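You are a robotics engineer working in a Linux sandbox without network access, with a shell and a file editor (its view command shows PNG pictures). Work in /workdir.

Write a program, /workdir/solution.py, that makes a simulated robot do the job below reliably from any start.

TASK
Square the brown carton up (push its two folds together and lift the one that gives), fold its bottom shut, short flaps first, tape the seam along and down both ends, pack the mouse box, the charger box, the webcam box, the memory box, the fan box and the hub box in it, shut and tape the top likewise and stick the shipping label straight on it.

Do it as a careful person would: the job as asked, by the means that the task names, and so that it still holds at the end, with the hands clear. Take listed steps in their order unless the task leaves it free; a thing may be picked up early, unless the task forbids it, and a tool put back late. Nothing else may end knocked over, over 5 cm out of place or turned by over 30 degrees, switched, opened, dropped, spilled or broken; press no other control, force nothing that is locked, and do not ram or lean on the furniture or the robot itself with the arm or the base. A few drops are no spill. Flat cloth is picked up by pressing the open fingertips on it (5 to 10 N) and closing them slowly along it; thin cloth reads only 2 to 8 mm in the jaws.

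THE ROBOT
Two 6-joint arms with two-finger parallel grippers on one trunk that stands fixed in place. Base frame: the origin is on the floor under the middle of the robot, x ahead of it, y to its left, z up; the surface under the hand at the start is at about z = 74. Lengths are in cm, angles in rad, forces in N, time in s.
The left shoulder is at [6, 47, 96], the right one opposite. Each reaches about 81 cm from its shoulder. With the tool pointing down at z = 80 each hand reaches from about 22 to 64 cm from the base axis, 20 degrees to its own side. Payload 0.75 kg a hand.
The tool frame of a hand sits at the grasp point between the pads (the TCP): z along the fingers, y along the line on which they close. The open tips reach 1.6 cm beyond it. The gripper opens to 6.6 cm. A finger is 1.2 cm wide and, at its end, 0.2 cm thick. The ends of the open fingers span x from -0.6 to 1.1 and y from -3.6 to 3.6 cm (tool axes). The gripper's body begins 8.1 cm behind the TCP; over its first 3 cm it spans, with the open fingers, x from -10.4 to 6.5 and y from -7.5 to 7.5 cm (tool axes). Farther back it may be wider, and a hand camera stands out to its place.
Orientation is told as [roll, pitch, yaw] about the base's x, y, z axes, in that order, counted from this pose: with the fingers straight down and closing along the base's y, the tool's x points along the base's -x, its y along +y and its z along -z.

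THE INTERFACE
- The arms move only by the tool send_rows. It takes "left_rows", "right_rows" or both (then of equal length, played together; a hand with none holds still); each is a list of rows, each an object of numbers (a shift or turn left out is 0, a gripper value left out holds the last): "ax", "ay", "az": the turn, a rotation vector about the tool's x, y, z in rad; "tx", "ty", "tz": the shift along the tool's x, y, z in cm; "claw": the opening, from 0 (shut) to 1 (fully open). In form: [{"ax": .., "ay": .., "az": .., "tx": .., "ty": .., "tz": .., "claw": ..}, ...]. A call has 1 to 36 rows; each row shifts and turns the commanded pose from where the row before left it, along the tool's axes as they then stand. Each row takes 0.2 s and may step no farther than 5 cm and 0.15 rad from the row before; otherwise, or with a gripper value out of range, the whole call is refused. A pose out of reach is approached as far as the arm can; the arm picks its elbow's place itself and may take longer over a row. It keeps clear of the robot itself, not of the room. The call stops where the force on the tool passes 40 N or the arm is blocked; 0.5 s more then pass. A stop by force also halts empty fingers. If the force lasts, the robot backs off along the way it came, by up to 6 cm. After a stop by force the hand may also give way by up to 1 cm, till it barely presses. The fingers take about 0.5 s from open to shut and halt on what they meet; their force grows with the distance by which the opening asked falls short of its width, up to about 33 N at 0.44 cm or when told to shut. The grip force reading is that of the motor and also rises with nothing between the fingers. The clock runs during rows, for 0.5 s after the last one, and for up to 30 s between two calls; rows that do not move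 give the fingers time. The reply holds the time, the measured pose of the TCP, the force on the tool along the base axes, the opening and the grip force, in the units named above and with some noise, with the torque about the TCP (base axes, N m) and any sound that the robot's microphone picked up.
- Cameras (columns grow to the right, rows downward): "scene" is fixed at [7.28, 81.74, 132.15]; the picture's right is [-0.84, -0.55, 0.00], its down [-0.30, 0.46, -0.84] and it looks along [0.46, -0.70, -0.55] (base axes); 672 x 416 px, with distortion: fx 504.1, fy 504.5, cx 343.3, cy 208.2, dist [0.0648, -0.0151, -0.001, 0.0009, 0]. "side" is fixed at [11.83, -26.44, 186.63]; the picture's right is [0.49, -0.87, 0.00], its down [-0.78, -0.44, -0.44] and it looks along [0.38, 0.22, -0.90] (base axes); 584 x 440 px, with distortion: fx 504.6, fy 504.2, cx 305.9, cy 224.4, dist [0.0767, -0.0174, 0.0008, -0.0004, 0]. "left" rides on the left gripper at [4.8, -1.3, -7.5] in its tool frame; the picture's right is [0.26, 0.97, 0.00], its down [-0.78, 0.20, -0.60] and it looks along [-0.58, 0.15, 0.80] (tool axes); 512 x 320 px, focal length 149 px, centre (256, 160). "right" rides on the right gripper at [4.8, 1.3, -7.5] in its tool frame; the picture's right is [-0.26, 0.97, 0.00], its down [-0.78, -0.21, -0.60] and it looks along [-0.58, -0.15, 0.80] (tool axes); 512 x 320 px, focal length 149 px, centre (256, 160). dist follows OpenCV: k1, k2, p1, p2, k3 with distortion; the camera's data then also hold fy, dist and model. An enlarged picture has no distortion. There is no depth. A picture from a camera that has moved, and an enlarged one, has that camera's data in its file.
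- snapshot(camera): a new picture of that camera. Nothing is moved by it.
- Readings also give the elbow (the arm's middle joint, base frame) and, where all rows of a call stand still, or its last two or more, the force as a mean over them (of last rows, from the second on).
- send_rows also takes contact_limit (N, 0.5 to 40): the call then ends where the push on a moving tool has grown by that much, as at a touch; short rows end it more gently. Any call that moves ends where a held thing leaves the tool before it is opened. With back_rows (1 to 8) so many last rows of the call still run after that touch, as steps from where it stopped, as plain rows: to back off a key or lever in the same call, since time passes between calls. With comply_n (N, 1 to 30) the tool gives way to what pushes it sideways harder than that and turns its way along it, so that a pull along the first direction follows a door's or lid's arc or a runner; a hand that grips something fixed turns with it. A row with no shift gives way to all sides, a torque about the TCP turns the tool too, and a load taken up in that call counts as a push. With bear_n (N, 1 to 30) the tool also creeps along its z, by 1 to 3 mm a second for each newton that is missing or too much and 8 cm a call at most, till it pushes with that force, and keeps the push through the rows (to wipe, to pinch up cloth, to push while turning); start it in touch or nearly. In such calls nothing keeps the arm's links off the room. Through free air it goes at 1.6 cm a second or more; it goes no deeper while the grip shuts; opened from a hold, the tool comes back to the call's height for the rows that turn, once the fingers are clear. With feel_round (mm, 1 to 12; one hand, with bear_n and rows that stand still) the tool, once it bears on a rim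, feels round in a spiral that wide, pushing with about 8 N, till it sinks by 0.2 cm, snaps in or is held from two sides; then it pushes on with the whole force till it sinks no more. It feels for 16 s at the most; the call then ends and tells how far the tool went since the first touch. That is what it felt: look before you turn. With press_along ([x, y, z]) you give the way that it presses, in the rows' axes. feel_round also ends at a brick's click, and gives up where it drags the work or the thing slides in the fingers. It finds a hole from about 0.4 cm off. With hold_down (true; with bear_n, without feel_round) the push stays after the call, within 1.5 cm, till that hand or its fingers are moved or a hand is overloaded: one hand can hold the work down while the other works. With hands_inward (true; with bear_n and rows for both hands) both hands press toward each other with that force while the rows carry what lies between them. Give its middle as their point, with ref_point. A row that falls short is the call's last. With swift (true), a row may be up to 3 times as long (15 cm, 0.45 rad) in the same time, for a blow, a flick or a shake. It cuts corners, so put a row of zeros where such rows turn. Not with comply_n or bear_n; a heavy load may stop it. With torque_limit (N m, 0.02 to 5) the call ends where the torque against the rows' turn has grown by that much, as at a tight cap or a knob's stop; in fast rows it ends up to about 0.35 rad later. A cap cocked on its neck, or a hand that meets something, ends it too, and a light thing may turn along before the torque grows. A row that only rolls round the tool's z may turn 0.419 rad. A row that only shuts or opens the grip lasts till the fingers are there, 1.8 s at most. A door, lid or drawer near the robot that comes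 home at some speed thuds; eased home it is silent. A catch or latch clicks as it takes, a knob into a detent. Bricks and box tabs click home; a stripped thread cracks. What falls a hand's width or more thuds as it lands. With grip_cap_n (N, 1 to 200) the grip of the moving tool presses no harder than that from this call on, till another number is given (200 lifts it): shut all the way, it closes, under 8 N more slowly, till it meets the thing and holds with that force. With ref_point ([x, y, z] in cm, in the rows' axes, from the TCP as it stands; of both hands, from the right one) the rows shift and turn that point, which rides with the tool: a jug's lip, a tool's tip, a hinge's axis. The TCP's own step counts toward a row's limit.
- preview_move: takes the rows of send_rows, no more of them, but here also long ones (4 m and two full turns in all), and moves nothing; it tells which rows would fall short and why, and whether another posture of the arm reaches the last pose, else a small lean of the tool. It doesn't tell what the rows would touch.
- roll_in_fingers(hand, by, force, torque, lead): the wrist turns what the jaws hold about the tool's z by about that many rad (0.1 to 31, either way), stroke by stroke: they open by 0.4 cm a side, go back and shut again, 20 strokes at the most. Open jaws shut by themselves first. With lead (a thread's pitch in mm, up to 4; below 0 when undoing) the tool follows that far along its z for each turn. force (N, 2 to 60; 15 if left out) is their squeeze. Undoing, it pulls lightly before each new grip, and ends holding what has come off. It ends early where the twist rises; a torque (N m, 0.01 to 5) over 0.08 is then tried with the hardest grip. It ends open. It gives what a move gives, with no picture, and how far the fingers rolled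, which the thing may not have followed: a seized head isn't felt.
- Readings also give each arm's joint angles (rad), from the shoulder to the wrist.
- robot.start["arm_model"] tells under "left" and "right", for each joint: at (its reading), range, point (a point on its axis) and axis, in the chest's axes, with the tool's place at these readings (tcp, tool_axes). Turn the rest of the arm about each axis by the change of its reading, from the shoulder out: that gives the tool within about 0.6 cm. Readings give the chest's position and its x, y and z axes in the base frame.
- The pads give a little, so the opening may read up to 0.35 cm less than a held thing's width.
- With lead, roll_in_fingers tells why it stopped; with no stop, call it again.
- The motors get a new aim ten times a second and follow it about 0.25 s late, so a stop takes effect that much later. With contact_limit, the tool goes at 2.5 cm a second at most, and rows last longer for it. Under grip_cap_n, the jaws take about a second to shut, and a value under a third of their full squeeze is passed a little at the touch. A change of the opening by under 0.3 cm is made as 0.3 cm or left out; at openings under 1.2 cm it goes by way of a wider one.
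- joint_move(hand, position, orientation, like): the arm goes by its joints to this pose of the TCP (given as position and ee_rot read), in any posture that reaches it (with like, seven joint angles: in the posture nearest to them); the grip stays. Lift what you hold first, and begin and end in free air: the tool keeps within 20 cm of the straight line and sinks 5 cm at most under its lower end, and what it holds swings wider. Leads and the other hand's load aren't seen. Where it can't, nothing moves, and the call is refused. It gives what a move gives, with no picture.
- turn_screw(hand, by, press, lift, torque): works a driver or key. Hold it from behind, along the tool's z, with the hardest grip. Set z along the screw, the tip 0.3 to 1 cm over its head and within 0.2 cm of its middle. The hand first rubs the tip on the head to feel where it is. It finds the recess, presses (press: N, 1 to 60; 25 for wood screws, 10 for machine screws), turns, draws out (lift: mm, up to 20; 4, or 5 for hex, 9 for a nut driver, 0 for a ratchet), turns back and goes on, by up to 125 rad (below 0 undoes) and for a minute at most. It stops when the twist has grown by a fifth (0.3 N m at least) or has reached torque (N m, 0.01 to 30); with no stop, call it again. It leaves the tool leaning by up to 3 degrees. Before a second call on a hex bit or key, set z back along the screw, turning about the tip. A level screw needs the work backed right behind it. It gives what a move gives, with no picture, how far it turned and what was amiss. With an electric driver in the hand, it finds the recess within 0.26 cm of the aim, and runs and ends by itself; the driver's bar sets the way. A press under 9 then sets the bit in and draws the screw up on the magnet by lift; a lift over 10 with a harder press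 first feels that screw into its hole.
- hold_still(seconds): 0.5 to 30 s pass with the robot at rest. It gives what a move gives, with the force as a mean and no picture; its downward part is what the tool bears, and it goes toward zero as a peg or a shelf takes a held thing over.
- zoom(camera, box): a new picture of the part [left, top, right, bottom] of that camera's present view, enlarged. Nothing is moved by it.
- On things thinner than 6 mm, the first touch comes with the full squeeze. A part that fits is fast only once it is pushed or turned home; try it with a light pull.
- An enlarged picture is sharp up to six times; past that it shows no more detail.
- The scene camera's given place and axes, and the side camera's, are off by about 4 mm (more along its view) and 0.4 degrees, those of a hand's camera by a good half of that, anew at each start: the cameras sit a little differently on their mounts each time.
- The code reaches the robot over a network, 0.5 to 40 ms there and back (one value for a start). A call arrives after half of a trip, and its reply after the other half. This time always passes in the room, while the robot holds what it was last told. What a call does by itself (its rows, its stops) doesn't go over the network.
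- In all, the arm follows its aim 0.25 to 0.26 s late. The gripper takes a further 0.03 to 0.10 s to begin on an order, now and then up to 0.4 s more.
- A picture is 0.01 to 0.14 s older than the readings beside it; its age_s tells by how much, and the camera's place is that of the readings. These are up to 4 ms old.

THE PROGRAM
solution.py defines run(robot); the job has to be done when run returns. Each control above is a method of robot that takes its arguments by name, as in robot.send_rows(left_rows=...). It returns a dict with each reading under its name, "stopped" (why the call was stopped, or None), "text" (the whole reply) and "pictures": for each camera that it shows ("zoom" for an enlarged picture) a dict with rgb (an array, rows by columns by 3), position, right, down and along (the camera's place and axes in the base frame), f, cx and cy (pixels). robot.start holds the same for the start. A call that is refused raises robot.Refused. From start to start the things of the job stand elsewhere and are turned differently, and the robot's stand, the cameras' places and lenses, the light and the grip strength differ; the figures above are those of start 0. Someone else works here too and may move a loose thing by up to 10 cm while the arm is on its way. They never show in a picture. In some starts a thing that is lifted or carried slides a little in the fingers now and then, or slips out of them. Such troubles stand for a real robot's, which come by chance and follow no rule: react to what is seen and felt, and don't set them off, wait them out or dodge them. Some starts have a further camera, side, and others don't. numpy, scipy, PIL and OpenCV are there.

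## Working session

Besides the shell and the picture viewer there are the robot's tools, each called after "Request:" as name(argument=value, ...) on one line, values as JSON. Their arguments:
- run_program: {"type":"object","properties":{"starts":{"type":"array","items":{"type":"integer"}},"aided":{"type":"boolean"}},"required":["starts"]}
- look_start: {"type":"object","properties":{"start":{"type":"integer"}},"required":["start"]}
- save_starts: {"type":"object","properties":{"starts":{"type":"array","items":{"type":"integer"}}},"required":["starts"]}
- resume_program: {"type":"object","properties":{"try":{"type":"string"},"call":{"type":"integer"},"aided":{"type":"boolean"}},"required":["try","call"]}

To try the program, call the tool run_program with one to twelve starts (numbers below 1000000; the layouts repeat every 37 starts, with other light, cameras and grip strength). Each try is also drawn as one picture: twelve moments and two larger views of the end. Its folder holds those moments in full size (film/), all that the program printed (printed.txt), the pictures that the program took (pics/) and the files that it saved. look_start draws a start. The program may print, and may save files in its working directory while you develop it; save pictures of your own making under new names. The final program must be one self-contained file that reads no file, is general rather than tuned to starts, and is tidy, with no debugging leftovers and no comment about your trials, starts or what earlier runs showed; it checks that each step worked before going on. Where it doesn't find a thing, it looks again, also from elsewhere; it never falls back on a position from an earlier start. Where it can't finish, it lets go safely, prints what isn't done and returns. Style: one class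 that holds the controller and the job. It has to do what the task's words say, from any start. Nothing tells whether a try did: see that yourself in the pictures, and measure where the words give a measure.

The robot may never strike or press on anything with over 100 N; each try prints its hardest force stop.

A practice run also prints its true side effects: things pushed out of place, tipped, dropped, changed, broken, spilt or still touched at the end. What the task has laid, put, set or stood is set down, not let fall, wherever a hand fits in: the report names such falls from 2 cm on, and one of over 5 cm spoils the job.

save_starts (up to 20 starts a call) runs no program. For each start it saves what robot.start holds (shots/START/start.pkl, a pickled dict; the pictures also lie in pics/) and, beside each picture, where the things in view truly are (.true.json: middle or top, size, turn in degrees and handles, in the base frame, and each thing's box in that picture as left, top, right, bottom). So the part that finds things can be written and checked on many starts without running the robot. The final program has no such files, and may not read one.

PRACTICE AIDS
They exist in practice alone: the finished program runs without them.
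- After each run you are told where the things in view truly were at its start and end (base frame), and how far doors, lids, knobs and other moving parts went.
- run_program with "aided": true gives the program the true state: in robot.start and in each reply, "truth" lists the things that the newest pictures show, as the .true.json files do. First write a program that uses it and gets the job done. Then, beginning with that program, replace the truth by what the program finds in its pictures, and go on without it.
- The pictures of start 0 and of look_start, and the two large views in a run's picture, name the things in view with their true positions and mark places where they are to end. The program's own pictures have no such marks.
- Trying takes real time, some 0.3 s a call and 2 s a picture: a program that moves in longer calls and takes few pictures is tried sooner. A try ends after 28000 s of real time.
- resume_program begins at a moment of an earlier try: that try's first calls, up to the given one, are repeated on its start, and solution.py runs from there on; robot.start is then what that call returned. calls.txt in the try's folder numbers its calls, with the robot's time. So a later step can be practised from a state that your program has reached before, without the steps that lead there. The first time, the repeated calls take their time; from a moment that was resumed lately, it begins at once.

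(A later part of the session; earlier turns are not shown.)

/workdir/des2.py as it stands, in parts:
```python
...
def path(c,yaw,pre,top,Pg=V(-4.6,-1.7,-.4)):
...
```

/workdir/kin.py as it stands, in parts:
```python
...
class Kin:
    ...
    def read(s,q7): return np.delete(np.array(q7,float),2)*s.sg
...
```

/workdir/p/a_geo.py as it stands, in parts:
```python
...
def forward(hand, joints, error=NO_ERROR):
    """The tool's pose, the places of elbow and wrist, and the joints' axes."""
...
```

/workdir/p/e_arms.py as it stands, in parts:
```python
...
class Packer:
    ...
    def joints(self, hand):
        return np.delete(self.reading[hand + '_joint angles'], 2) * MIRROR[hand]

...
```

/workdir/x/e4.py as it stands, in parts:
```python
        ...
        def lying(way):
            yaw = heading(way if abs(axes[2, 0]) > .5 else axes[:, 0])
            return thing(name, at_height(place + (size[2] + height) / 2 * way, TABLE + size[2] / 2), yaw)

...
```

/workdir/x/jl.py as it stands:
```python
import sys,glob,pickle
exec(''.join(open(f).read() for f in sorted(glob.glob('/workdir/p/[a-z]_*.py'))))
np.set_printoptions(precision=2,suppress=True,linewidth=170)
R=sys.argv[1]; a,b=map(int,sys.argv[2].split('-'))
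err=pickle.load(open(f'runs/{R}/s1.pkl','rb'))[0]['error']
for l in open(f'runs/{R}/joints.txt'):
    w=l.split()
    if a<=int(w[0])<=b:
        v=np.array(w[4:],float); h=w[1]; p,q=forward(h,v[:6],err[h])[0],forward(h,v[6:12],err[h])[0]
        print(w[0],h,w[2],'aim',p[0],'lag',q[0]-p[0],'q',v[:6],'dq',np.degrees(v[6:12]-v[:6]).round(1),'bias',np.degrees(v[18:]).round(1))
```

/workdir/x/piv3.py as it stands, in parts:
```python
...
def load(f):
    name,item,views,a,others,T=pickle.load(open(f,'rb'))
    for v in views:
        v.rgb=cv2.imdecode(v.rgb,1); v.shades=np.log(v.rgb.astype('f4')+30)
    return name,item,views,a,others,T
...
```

```bash
cd /workdir && grep -n -E "ERROR|STOPPED|MISS|RECOVER" runs/115_start300/log.txt | cut -c1-260; grep -h -E "ERROR" runs/11[0-3]_start*/log.txt | sed -E 's/^ERROR ([0-9a-z]+) [0-9]+/\1/; s/:[0-9]+//g' | cut -c1-220 | sort | uniq -c | sort -rn | head -40
```

```text
24:  STOPPED 237 stopped in row 20 (right hand): the force on the tool passed its limit at 40 N (the readings are from after the stop); the commanded pose is now the measured one
25:ERROR 2 237 RuntimeError('the arm stopped short (stopped in row 20 (right hand): the force on the tool passed its limit at 40 N (the readings are from after the stop); the commanded pose is now the measured one)') ['square_up:1686', 'break_open:1657', 'move
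26:RECOVER 237
88:   610 MISS memory memory [55.08 47.31 75.  ] yaw 83.5 q0.26 c0.06 moved 4.5 | err [-13.12   4.81   0.  ] -7.5 tilt 0 | close_in:1282 take_box:1445 pack:1550
90:ERROR 10 613 RuntimeError('a pose is out of reach') ['pack:1550', 'take_box:1445', 'close_in:1279', 'hover:1270', 'approach:1157']
91:RECOVER 613
149:   970 MISS feeder feeder [ 63.74 -56.83  81.5 ] yaw -5.8 q0.71 c0.00 moved 0.2 | err [-3.06  0.37 -9.5 ] 0.2 | peel_label:2095
      5 8 RuntimeError('neither hand can take the hub box') ['pack', 'move_box']
      5 1 RuntimeError('the webcam box is not in the fingers') ['make_room', 'move_box', 'take_box']
      3 8 RuntimeError('there is no room for the fingers at the hub box') ['pack', 'take_box']
      2 1 RuntimeError('a pose is out of reach') ['make_room', 'move_box', 'take_box', 'close_in', 'hover', 'approach']
      1 9 RuntimeError('the fan box does not go down into the carton') ['pack', 'lower_into_carton']
      1 5 RuntimeError('the arm stopped short (stopped in row 5 (right hand): the held thing left the tool; the commanded pose is now the measured one)') ['tape_seam', 'take_gun', 'move_gun', 'move', 'heed']
      1 16 RuntimeError('the arm stopped short (stopped in row 2 (right hand): the force on the tool passed its limit at 40 N (the readings are from after the stop); the commanded pose is now the measured one)') ['tape_seam', 't
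      1 16 RuntimeError('the arm stopped short (stopped in row 15 (right hand): the held thing left the tool; the commanded pose is now the measured one)') ['tape_seam', 'take_gun', 'move_gun', 'move', 'heed']
      1 13 RuntimeError('the arm stopped short (stopped in row 3 (left hand): the held thing left the tool; the commanded pose is now the measured one)') ['pack', 'take_box', 'move', 'heed']
```

```bash
cd /workdir && sed -n 1657p runs/115_start300/solution.py; sed -n 15,34p runs/115_start300/log.txt | cut -c1-240; python3 - <<'E'
import pickle,glob
exec(''.join(open(f).read() for f in sorted(glob.glob('/workdir/p/[a-z]_*.py'))))
d=pickle.load(open(f'runs/115_start300/e237.pkl','rb'))[0]
print(d['reading']['text'])
E
cp runs/113_start300/s1.pkl runs/115_start300/s1.pkl 2>/dev/null; python3 x/jl.py 115_start300 228-240; grep -l "break_open.*'move" runs/*/log.txt | xargs grep -l "ERROR 2.*40 N"
```

```text
        self.move({LEFT: [at_fold(1, -11, 1 + angle / 78, max(.35, np.radians(angle - 38))) for angle, _, _ in rise],
   168 spot fan fan [ 64.56 -10.87  75.2 ] yaw 75.8 q0.89 c0.77 moved 0.3 | err [-0.84  0.23  0.  ] -3.2 tilt 0 | close_in:1282 take_box:1445 move_box:1520
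   186 spot fan fan [40.14  1.25 76.35] yaw 89.1 q0.77 c0.66 moved 0.4 | err [-0.96  0.15  0.05] 1.1 tilt 2 | set_box_down:1479 move_box:1521 make_room:1529
   191 spot fan fan [40.49  1.07 76.35] yaw 86.6 q0.82 c0.80 moved 0.4 | err [-0.61 -0.03  0.05] -1.4 tilt 2 | hover:1271 close_in:1279 take_box:1445
   195 spot fan fan [40.44  0.86 76.35] yaw 86.1 q0.87 c0.79 moved 0.2 | err [-0.66 -0.24  0.05] -1.9 tilt 2 | close_in:1282 take_box:1445 move_box:1520
   210 spot fan fan [32.98 43.42 75.2 ] yaw 0.8 q0.86 c0.87 moved 0.5 | err [-0.72  0.12  0.  ] -0.2 tilt 0 | set_box_down:1479 move_box:1521 make_room:1529
STEP 2 square the carton up  call 210 t 252 real 76
   216 spot carton lying [43.77  1.33 74.  ] yaw -90.5 [88.  0.  0.  0.  0.] q0.72 c0.76 moved 0.1 | err [-0.73  0.03 -0.2 ] 0.5 bab=0 baw=178 frb=0 frt=0 leb=0 let=0 lew=2 rib=-0 riw=2 | hover:1271 drag_carton:1635 break_open:1646
   224 spot carton lying [45.09  8.8  74.  ] yaw -101.1 [88.  0.  0.  0.  0.] q0.68 c0.76 moved 0.8 | err [-0.71  0.1  -0.2 ] -0.1 baw=178 frb=0 frt=0 leb=0 let=0 lew=2 rib=0 riw=2 | drag_carton:1641 break_open:1646 square_up:1686
   230 spot carton lying [45.21  8.81 74.  ] yaw -101.2 [88.  0.  0.  0.  0.] q0.68 c0.77 moved 0.1 | err [-0.59  0.11 -0.2 ] -0.2 bab=0 bat=0 baw=178 leb=0 let=0 lew=2 rib=0 rit=0 riw=2 | hover:1271 break_open:1649 square_up:1686
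  STOPPED 237 stopped in row 20 (right hand): the force on the tool passed its limit at 40 N (the readings are from after the stop); the commanded pose is now the measured one
ERROR 2 237 RuntimeError('the arm stopped short (stopped in row 20 (right hand): the force on the tool passed its limit at 40 N (the readings are from after the stop); the commanded pose is now the measured one)') ['square_up:1686', 'break_
RECOVER 237
   249 spot carton lying [48.21 17.28 74.  ] yaw -101.2 [89.  0.  0.  0.  0.] q0.81 c0.69 moved 9.0 | err [-0.59  0.08 -0.2 ] -0.2 bab=0 bat=0 baw=178 rib=-0 rit=-0 riw=2 | recover:2209 recover:2344 <genexpr>:2228
STEP 2 square the carton up  call 249 t 315 real 105
   253 spot carton lying [48.06 17.32 74.  ] yaw -100.9 [89.  0.  0.  0.  0.] q0.76 c0.73 moved 0.2 | err [-0.74  0.12 -0.2 ] 0.1 bat=0 baw=178 frb=0 frt=-0 leb=0 let=0 lew=2 | hover:1271 drag_carton:1635 break_open:1646
   260 spot carton lying [44.32  9.14 74.  ] yaw -94.5 [89.  0.  0.  0.  0.] q0.78 c0.70 moved 0.1 | err [-0.78  0.04 -0.2 ] 0.5 bab=0 bat=0 baw=178 frb=0 frt=0 leb=0 let=0 lew=2 | drag_carton:1641 break_open:1646 square_up:1686
   266 spot carton lying [44.37  9.23 74.  ] yaw -94.4 [89.  0.  0.  0.  0.] q0.73 c0.76 moved 0.1 | err [-0.73  0.13 -0.2 ] 0.6 bab=0 baw=178 frb=0 frt=0 leb=0 let=0 lew=2 rib=-0 riw=2 | hover:1271 drag_carton:1635 break_open:1646
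   274 spot carton lying [45.    8.67 74.  ] yaw -101.1 [89.  0.  0.  0.  0.] q0.71 c0.66 moved 0.8 | err [-0.7   0.17 -0.2 ] -0.1 baw=178 frb=0 leb=0 let=0 lew=2 rib=0 rit=0 riw=2 | drag_carton:1641 break_open:1646 square_up:1686
   280 spot carton lying [45.14  8.67 74.  ] yaw -101.2 [89.  0.  0.  0.  0.] q0.68 c0.66 moved 0.1 | err [-0.56  0.17 -0.2 ] -0.2 bab=0 bat=0 baw=178 leb=0 let=0 lew=2 rib=0 rit=0 riw=2 | hover:1271 break_open:1649 square_up:1686
   294 spot carton lying [45.12  9.72 74.  ] yaw -101.1 [62.  0.  0.  0.  0.] q0.72 c0.57 moved 1.0 | err [-0.58  0.22 -0.2 ] -0.1 bab=0 bat=0 baw=152 leb=0 let=0 lew=28 rib=0 rit=0 riw=28 | break_open:1665 square_up:1686
t: 293.3
left_position: [50.99, 23.8, 79.18]
left_ee_rot: [0.063, -0.669, -1.688]
left_force: [0.9, 1.8, 6.5]
left_torque: [0.04, 0.37, -0.16]
left_width: 6.57
left_finger_force: 0.1
left_joint angles: [0.234, 0.712, 0.0, 1.588, 0.887, 0.899, -2.028]
left_elbow: [29.41, 41.39, 114.82]
right_position: [43.11, -7.87, 87.78]
right_ee_rot: [-0.11, -0.948, 1.518]
right_force: [2.3, 1.0, -1.6]
right_torque: [0.06, 0.01, 0.07]
right_width: 6.57
right_finger_force: 0.1
right_joint angles: [0.597, 0.483, 0.0, 1.836, 1.513, 0.616, -2.107]
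right_elbow: [21.91, -36.19, 119.8]
left joints allow a turn about the tool's z of: [1.047, -5.061]
right joints allow a turn about the tool's z of: [5.061, -0.873]
chest position: [-0.03, -0.01, 96.01]
chest axes: [[1.0, 0.0001, 0.0001], [-0.0001, 1.0, 0.0001], [-0.0001, -0.0001, 1.0]]
stops so far: 1, the hardest at 40 N
stopped in row 20 (right hand): the force on the tool passed its limit at 40 N (the readings are from after the stop); the commanded pose is now the measured one
231 left move aim [47.73 21.61 76.5 ] lag [-0.34  0.29 -0.2 ] q [-0.39  0.71  1.56 -0.54  0.82  1.66] dq [ 0.2 -0.2  1.  -0.3 -0.4  0.4] bias [ 0.  0.  0.  0. -0. -0.]
231 right move aim [ 39.52 -19.97  76.36] lag [ 0.26 -0.05  0.09] q [ 0.52  0.53  2.05  1.09  0.46 -1.92] dq [-0.2  0.  -0.4 -0.6  0.1  0.9] bias [ 0. -0.  0.  0. -0.  0.]
232 left settle aim [47.73 21.61 76.5 ] lag [ 0.25 -0.16  0.1 ] q [-0.39  0.71  1.56 -0.54  0.82  1.66] dq [-0.2  0.  -0.4  0.4 -0.2 -0.1] bias [-0.1  0.2 -0.8  0.2  0.2 -0.3]
232 right settle aim [ 39.52 -19.97  76.36] lag [ 0.13  0.08 -0.16] q [ 0.52  0.53  2.05  1.09  0.46 -1.92] dq [ 0.1  0.4 -0.2  0.8 -0.3 -0.8] bias [ 0.1 -0.   0.1  0.6 -0.1 -0.9]
233 left settle aim [47.73 21.61 76.5 ] lag [-0.04 -0.11  0.06] q [-0.39  0.71  1.56 -0.54  0.82  1.66] dq [-0.   0.2 -0.4 -0.1  0.7 -0.1] bias [-0.   0.2 -0.7 -0.1  0.4 -0.3]
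233 right settle aim [ 39.52 -19.97  76.36] lag [-0.36 -0.06 -0.39] q [ 0.52  0.53  2.05  1.09  0.46 -1.92] dq [ 0.2  0.4  0.3  0.2 -0.1 -0.4] bias [ 0.1  0.2  0.3  0.  -0.1 -0.2]
234 right settle aim [ 39.52 -19.97  76.36] lag [-0.16  0.02 -0.1 ] q [ 0.52  0.53  2.05  1.09  0.46 -1.92] dq [ 0.1  0.1 -0.1 -0.7  0.3  0.7] bias [ 0.  -0.2  0.3 -0.1  0.   0.2]
235 left move aim [47.48 20.33 75.85] lag [0.58 0.43 0.14] q [-0.41  0.73  1.55 -0.54  0.81  1.64] dq [ 0.7  0.  -0.4  0.3 -0.1  0.4] bias [-0.   0.2 -0.7 -0.1  0.4 -0.3]
235 right move aim [ 39.99 -17.62  75.81] lag [ 0.26 -0.69 -0.07] q [ 0.57  0.58  1.99  1.06  0.44 -1.85] dq [-0.9 -0.1  0.3 -0.7  0.1 -0.3] bias [ 0.  -0.1  0.2 -0.1  0.   0.1]
236 right move aim [ 40.45 -15.25  80.35] lag [ 0.23 -1.66 -1.03] q [ 0.58  0.49  1.97  1.13  0.5  -1.86] dq [-1.8  0.6  0.8 -1.5  0.1 -1.3] bias [ 0.  -0.1  0.2 -0.1  0.   0.1]
237 left move aim [49.57 23.6  78.38] lag [0. 0. 0.] q [-0.23  0.71  1.59 -0.89  0.9   2.03] dq [0. 0. 0. 0. 0. 0.] bias [0. 0. 0. 0. 0. 0.]
237 right move aim [44.29 -8.8  88.49] lag [0. 0. 0.] q [ 0.6   0.48  1.84  1.51  0.62 -2.11] dq [0. 0. 0. 0. 0. 0.] bias [0. 0. 0. 0. 0. 0.]
238 left grip aim [49.57 23.6  78.38] lag [-0.01 -0.    0.03] q [-0.23  0.71  1.59 -0.89  0.9   2.03] dq [-0.1 -0.1  0.   0.4 -0.1 -0.5] bias [0. 0. 0. 0. 0. 0.]
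239 left move aim [49.89 26.5  82.43] lag [ 0.23 -0.48  0.82] q [-0.17  0.62  1.6  -0.83  0.99  2.  ] dq [-0.7 -1.  -0.2  0.4 -0.5 -0.2] bias [0. 0. 0. 0. 0. 0.]
240 left move aim [50.22 29.41 90.49] lag [ 0.07 -0.45  0.81] q [-0.11  0.47  1.55 -0.75  1.17  1.9 ] dq [-0.7 -1.1  0.1  0.3 -0.7 -0.1] bias [0. 0. 0. 0. 0. 0.]
runs/071_start2/log.txt
runs/071_start7/log.txt
runs/086_start0/log.txt
runs/086_start3/log.txt
runs/088_start22/log.txt
runs/092_start25/log.txt
runs/093_start25/log.txt
runs/115_start300/log.txt
```

```bash
cd /workdir && cat > x/bo.py <<'E'
import sys,glob,pickle,os,re
exec(''.join(open(f).read() for f in sorted(glob.glob('/workdir/p/[a-z]_*.py'))))
np.set_printoptions(precision=2,suppress=True,linewidth=170)
for d in sorted(glob.glob('runs/*_start*')):
    n=int(d[5:8])
    if n<86 or not os.path.exists(d+'/joints.txt'): continue
    fs=[f for f in (d+'/s2.pkl',d+'/s3.pkl',d+'/s1.pkl') if os.path.exists(f)]
    if not fs: continue
    err=pickle.load(open(fs[0],'rb'))[0]['error']
    log=open(d+'/log.txt').read()
    starts=[int(m) for m in re.findall(r'(\d+) spot carton lying.*hover:\d+ break_open',log)]
    L=[l.split() for l in open(d+'/joints.txt')]
    for s in starts:
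        rows=[w for w in L if s<int(w[0])<s+12 and w[2]=='move']
        out=[]
        for w in rows[2:7]:
            v=np.array(w[4:],float); h=w[1]; p,q=forward(h,v[:6],err[h])[0],forward(h,v[6:12],err[h])[0]
            out.append('%s%s'%(h[0],(q[0]-p[0])[1:]))
        bad=any(s<int(m)<s+20 for m in re.findall(r'ERROR 2 (\d+)',log))
        print(d[5:],s,' '.join(out),'BAD' if bad else '')
E
python3 x/bo.py > x/bo.txt; wc -l x/bo.txt; grep BAD x/bo.txt; grep -v BAD x/bo.txt | tail -40
```

```text
89 x/bo.txt
086_start0 196 l[0. 0.] r[0. 0.] l[0.03 0.83] l[0.02 0.83] r[-0.08  0.53] BAD
086_start0 235 l[1.02 0.07] r[-0.81  0.43] r[-1.97 -1.06] l[ 1.16 -0.32] r[-0.09  2.08] BAD
086_start3 136 l[0. 0.] r[0. 0.] l[-0.05  0.93] l[0.09 0.69] r[-0.35  0.72] BAD
088_start22 181 l[0. 0.] r[0. 0.] l[-0.06  0.82] l[0.04 0.8 ] r[0.04 0.55] BAD
092_start25 160 l[0. 0.] r[0. 0.] l[0.13 0.86] l[0.18 0.92] r[-0.07  0.74] BAD
092_start25 181 l[0. 0.] r[0. 0.] l[-0.05  0.96] l[-0.    0.85] r[0.03 0.66] BAD
093_start25 158 l[0. 0.] r[0. 0.] l[0.14 0.91] l[0.13 0.84] r[0.03 0.59] BAD
115_start300 230 l[0.43 0.14] r[-0.69 -0.07] r[-1.66 -1.03] l[0. 0.] r[0. 0.] BAD
098_start208 202 l[ 0.62 -0.02] r[-0.56 -0.02] r[-1.66 -1.06] l[ 0.96 -0.13] r[0.04 2.07] 
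098_start210 198 l[ 0.91 -0.03] r[-0.35  0.09] r[-1.91 -1.11] l[ 1.18 -0.32] r[0.2  2.08] 
098_start211 163 l[0.48 0.03] r[-0.64  0.18] r[-1.99 -1.46] l[ 1.23 -0.32] r[0.22 2.16] 
098_start212 134 l[ 0.93 -0.03] r[-0.29  0.1 ] r[-2.1  -1.78] l[ 1.02 -0.34] r[0.27 2.22] 
098_start213 193 l[ 0.6  -0.02] r[-0.41  0.01] r[-1.97 -1.54] l[ 1.03 -0.18] r[0.13 2.03] 
098_start214 158 l[0.56 0.04] r[-0.51  0.19] r[-1.77 -1.24] l[ 1.16 -0.11] r[0.14 2.16] 
098_start215 162 l[0.93 0.13] r[-0.45  0.17] r[-2.07 -1.79] l[0.33 0.03] r[0.28 0.48] 
098_start216 166 l[ 0.54 -0.05] r[-0.57  0.07] r[-1.75 -1.41] l[ 1.3  -0.25] r[0.15 2.1 ] 
099_start203 199 l[0.43 0.07] r[-0.61  0.21] r[-1.95 -1.51] l[ 1.15 -0.14] r[0.09 2.19] 
099_start208 185 l[0.68 0.03] r[-0.43 -0.03] r[-1.43 -1.19] l[0.9  0.06] r[0.16 2.15] 
099_start214 156 l[0.57 0.13] r[-0.39  0.15] r[-1.66 -1.26] l[ 1.02 -0.08] r[0.18 2.05] 
099_start215 170 l[0.99 0.03] r[-0.42  0.25] r[-2.09 -1.76] l[0.81 0.02] r[0.08 1.51] 
099_start221 156 l[0.63 0.04] r[-0.37  0.05] r[-1.81 -0.99] l[ 1.21 -0.35] r[0.09 2.07] 
099_start231 172 l[0.59 0.02] r[-0.38  0.04] r[-1.73 -1.33] l[ 0.81 -0.13] r[0.16 2.05] 
099_start241 139 l[0.95 0.02] r[-0.23  0.13] r[-2.07 -2.06] l[1.01 0.02] r[0.21 2.15] 
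099_start249 141 l[ 0.79 -0.11] r[-0.49  0.11] r[-2.13 -1.82] l[ 1.1  -0.39] r[0.18 1.98] 
099_start250 202 l[0.6  0.02] r[-0.49  0.03] r[-1.81 -1.37] l[ 1.   -0.13] r[0.08 2.11] 
099_start252 162 l[ 1.1  -0.05] r[-0.26  0.03] r[-2.21 -1.98] l[ 0.72 -0.28] r[0.05 1.35] 
110_start214 176 l[0.58 0.17] r[-0.49  0.25] r[-1.75 -1.29] l[0.78 0.04] r[0.27 1.56] 
110_start215 175 l[1.11 0.08] r[-0.18  0.29] r[-2.22 -2.07] l[ 0.94 -0.29] r[0.11 1.79] 
110_start231 168 l[0.39 0.01] r[-0.55  0.06] r[-2.11 -1.58] l[ 0.98 -0.18] r[0.13 2.04] 
110_start250 219 l[ 0.7  -0.05] r[-0.35 -0.01] r[-1.72 -1.39] l[ 0.92 -0.09] r[0.2  1.99] 
110_start252 168 l[ 0.6  -0.08] r[-0.54  0.02] r[-1.91 -1.5 ] l[ 0.95 -0.11] r[0.28 1.85] 
110_start274 202 l[ 0.84 -0.04] r[-0.13  0.01] r[-1.84 -1.23] l[ 1.24 -0.61] r[0.14 2.1 ] 
110_start278 152 l[ 0.67 -0.  ] r[-0.45  0.2 ] r[-1.96 -1.93] l[ 0.99 -0.12] r[0.19 2.27] 
110_start287 214 l[ 0.55 -0.07] r[-0.58  0.05] r[-2.   -1.46] l[ 0.89 -0.11] r[0.23 2.06] 
110_start288 178 l[0.64 0.01] r[-0.54  0.18] r[-1.72 -1.56] l[0.79 0.02] r[0.31 1.71] 
110_start295 156 l[ 0.49 -0.05] r[-0.75 -0.02] r[-1.96 -1.32] l[ 0.36 -0.15] r[0.22 0.45] 
113_start301 186 l[ 0.5 -0. ] r[-0.7   0.07] r[-1.87 -1.1 ] l[ 0.86 -0.09] r[0.31 1.35] 
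113_start302 152 l[ 0.64 -0.08] r[-0.46  0.05] r[-1.86 -1.47] l[ 0.97 -0.1 ] r[0.26 2.17] 
113_start303 152 l[ 0.58 -0.05] r[-0.58  0.12] r[-1.83 -1.33] l[ 0.98 -0.24] r[0.38 1.56] 
113_start304 149 l[ 0.54 -0.13] r[-0.43  0.14] r[-1.81 -1.23] l[ 1.25 -0.39] r[0.05 2.1 ] 
113_start305 175 l[ 0.74 -0.01] r[-0.47  0.11] r[-2.01 -1.67] l[ 0.83 -0.22] r[0.15 2.05] 
113_start306 175 l[ 0.84 -0.06] r[-0.2   0.13] r[-1.85 -1.29] l[ 1.04 -0.24] r[0.12 2.12] 
113_start307 198 l[0.83 0.05] r[-0.46  0.1 ] r[-1.92 -1.66] l[ 0.85 -0.01] r[0.26 2.1 ] 
113_start308 189 l[ 0.76 -0.06] r[-0.37  0.25] r[-1.84 -1.63] l[ 1.22 -0.17] r[0.21 2.37] 
113_start309 178 l[0.91 0.17] r[-0.1   0.28] r[-1.98 -1.74] l[ 1.12 -0.14] r[0.09 2.45] 
113_start310 151 l[ 0.52 -0.09] r[-0.58  0.08] r[-1.84 -1.06] l[ 1.15 -0.29] r[0.03 2.  ] 
113_start311 198 l[ 0.65 -0.05] r[-0.46  0.11] r[-1.85 -1.09] l[ 1.19 -0.39] r[0.1  2.09] 
115_start300 280 l[ 0.81 -0.25] r[-0.4  -0.03] r[-1.8  -1.03] l[ 1.1  -0.46] r[0.1 1.9] 
```

```bash
cd /workdir && ./build v=0 && (./dryall > x/dryall.txt 2>&1 &) ; awk 'length>120{print FILENAME": "FNR}' p/*.py; python3 -c "print([(s,s%37) for s in range(312,337)])"
```

```text
[(312, 16), (313, 17), (314, 18), (315, 19), (316, 20), (317, 21), (318, 22), (319, 23), (320, 24), (321, 25), (322, 26), (323, 27), (324, 28), (325, 29), (326, 30), (327, 31), (328, 32), (329, 33), (330, 34), (331, 35), (332, 36), (333, 0), (334, 1), (335, 2), (336, 3)]
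```

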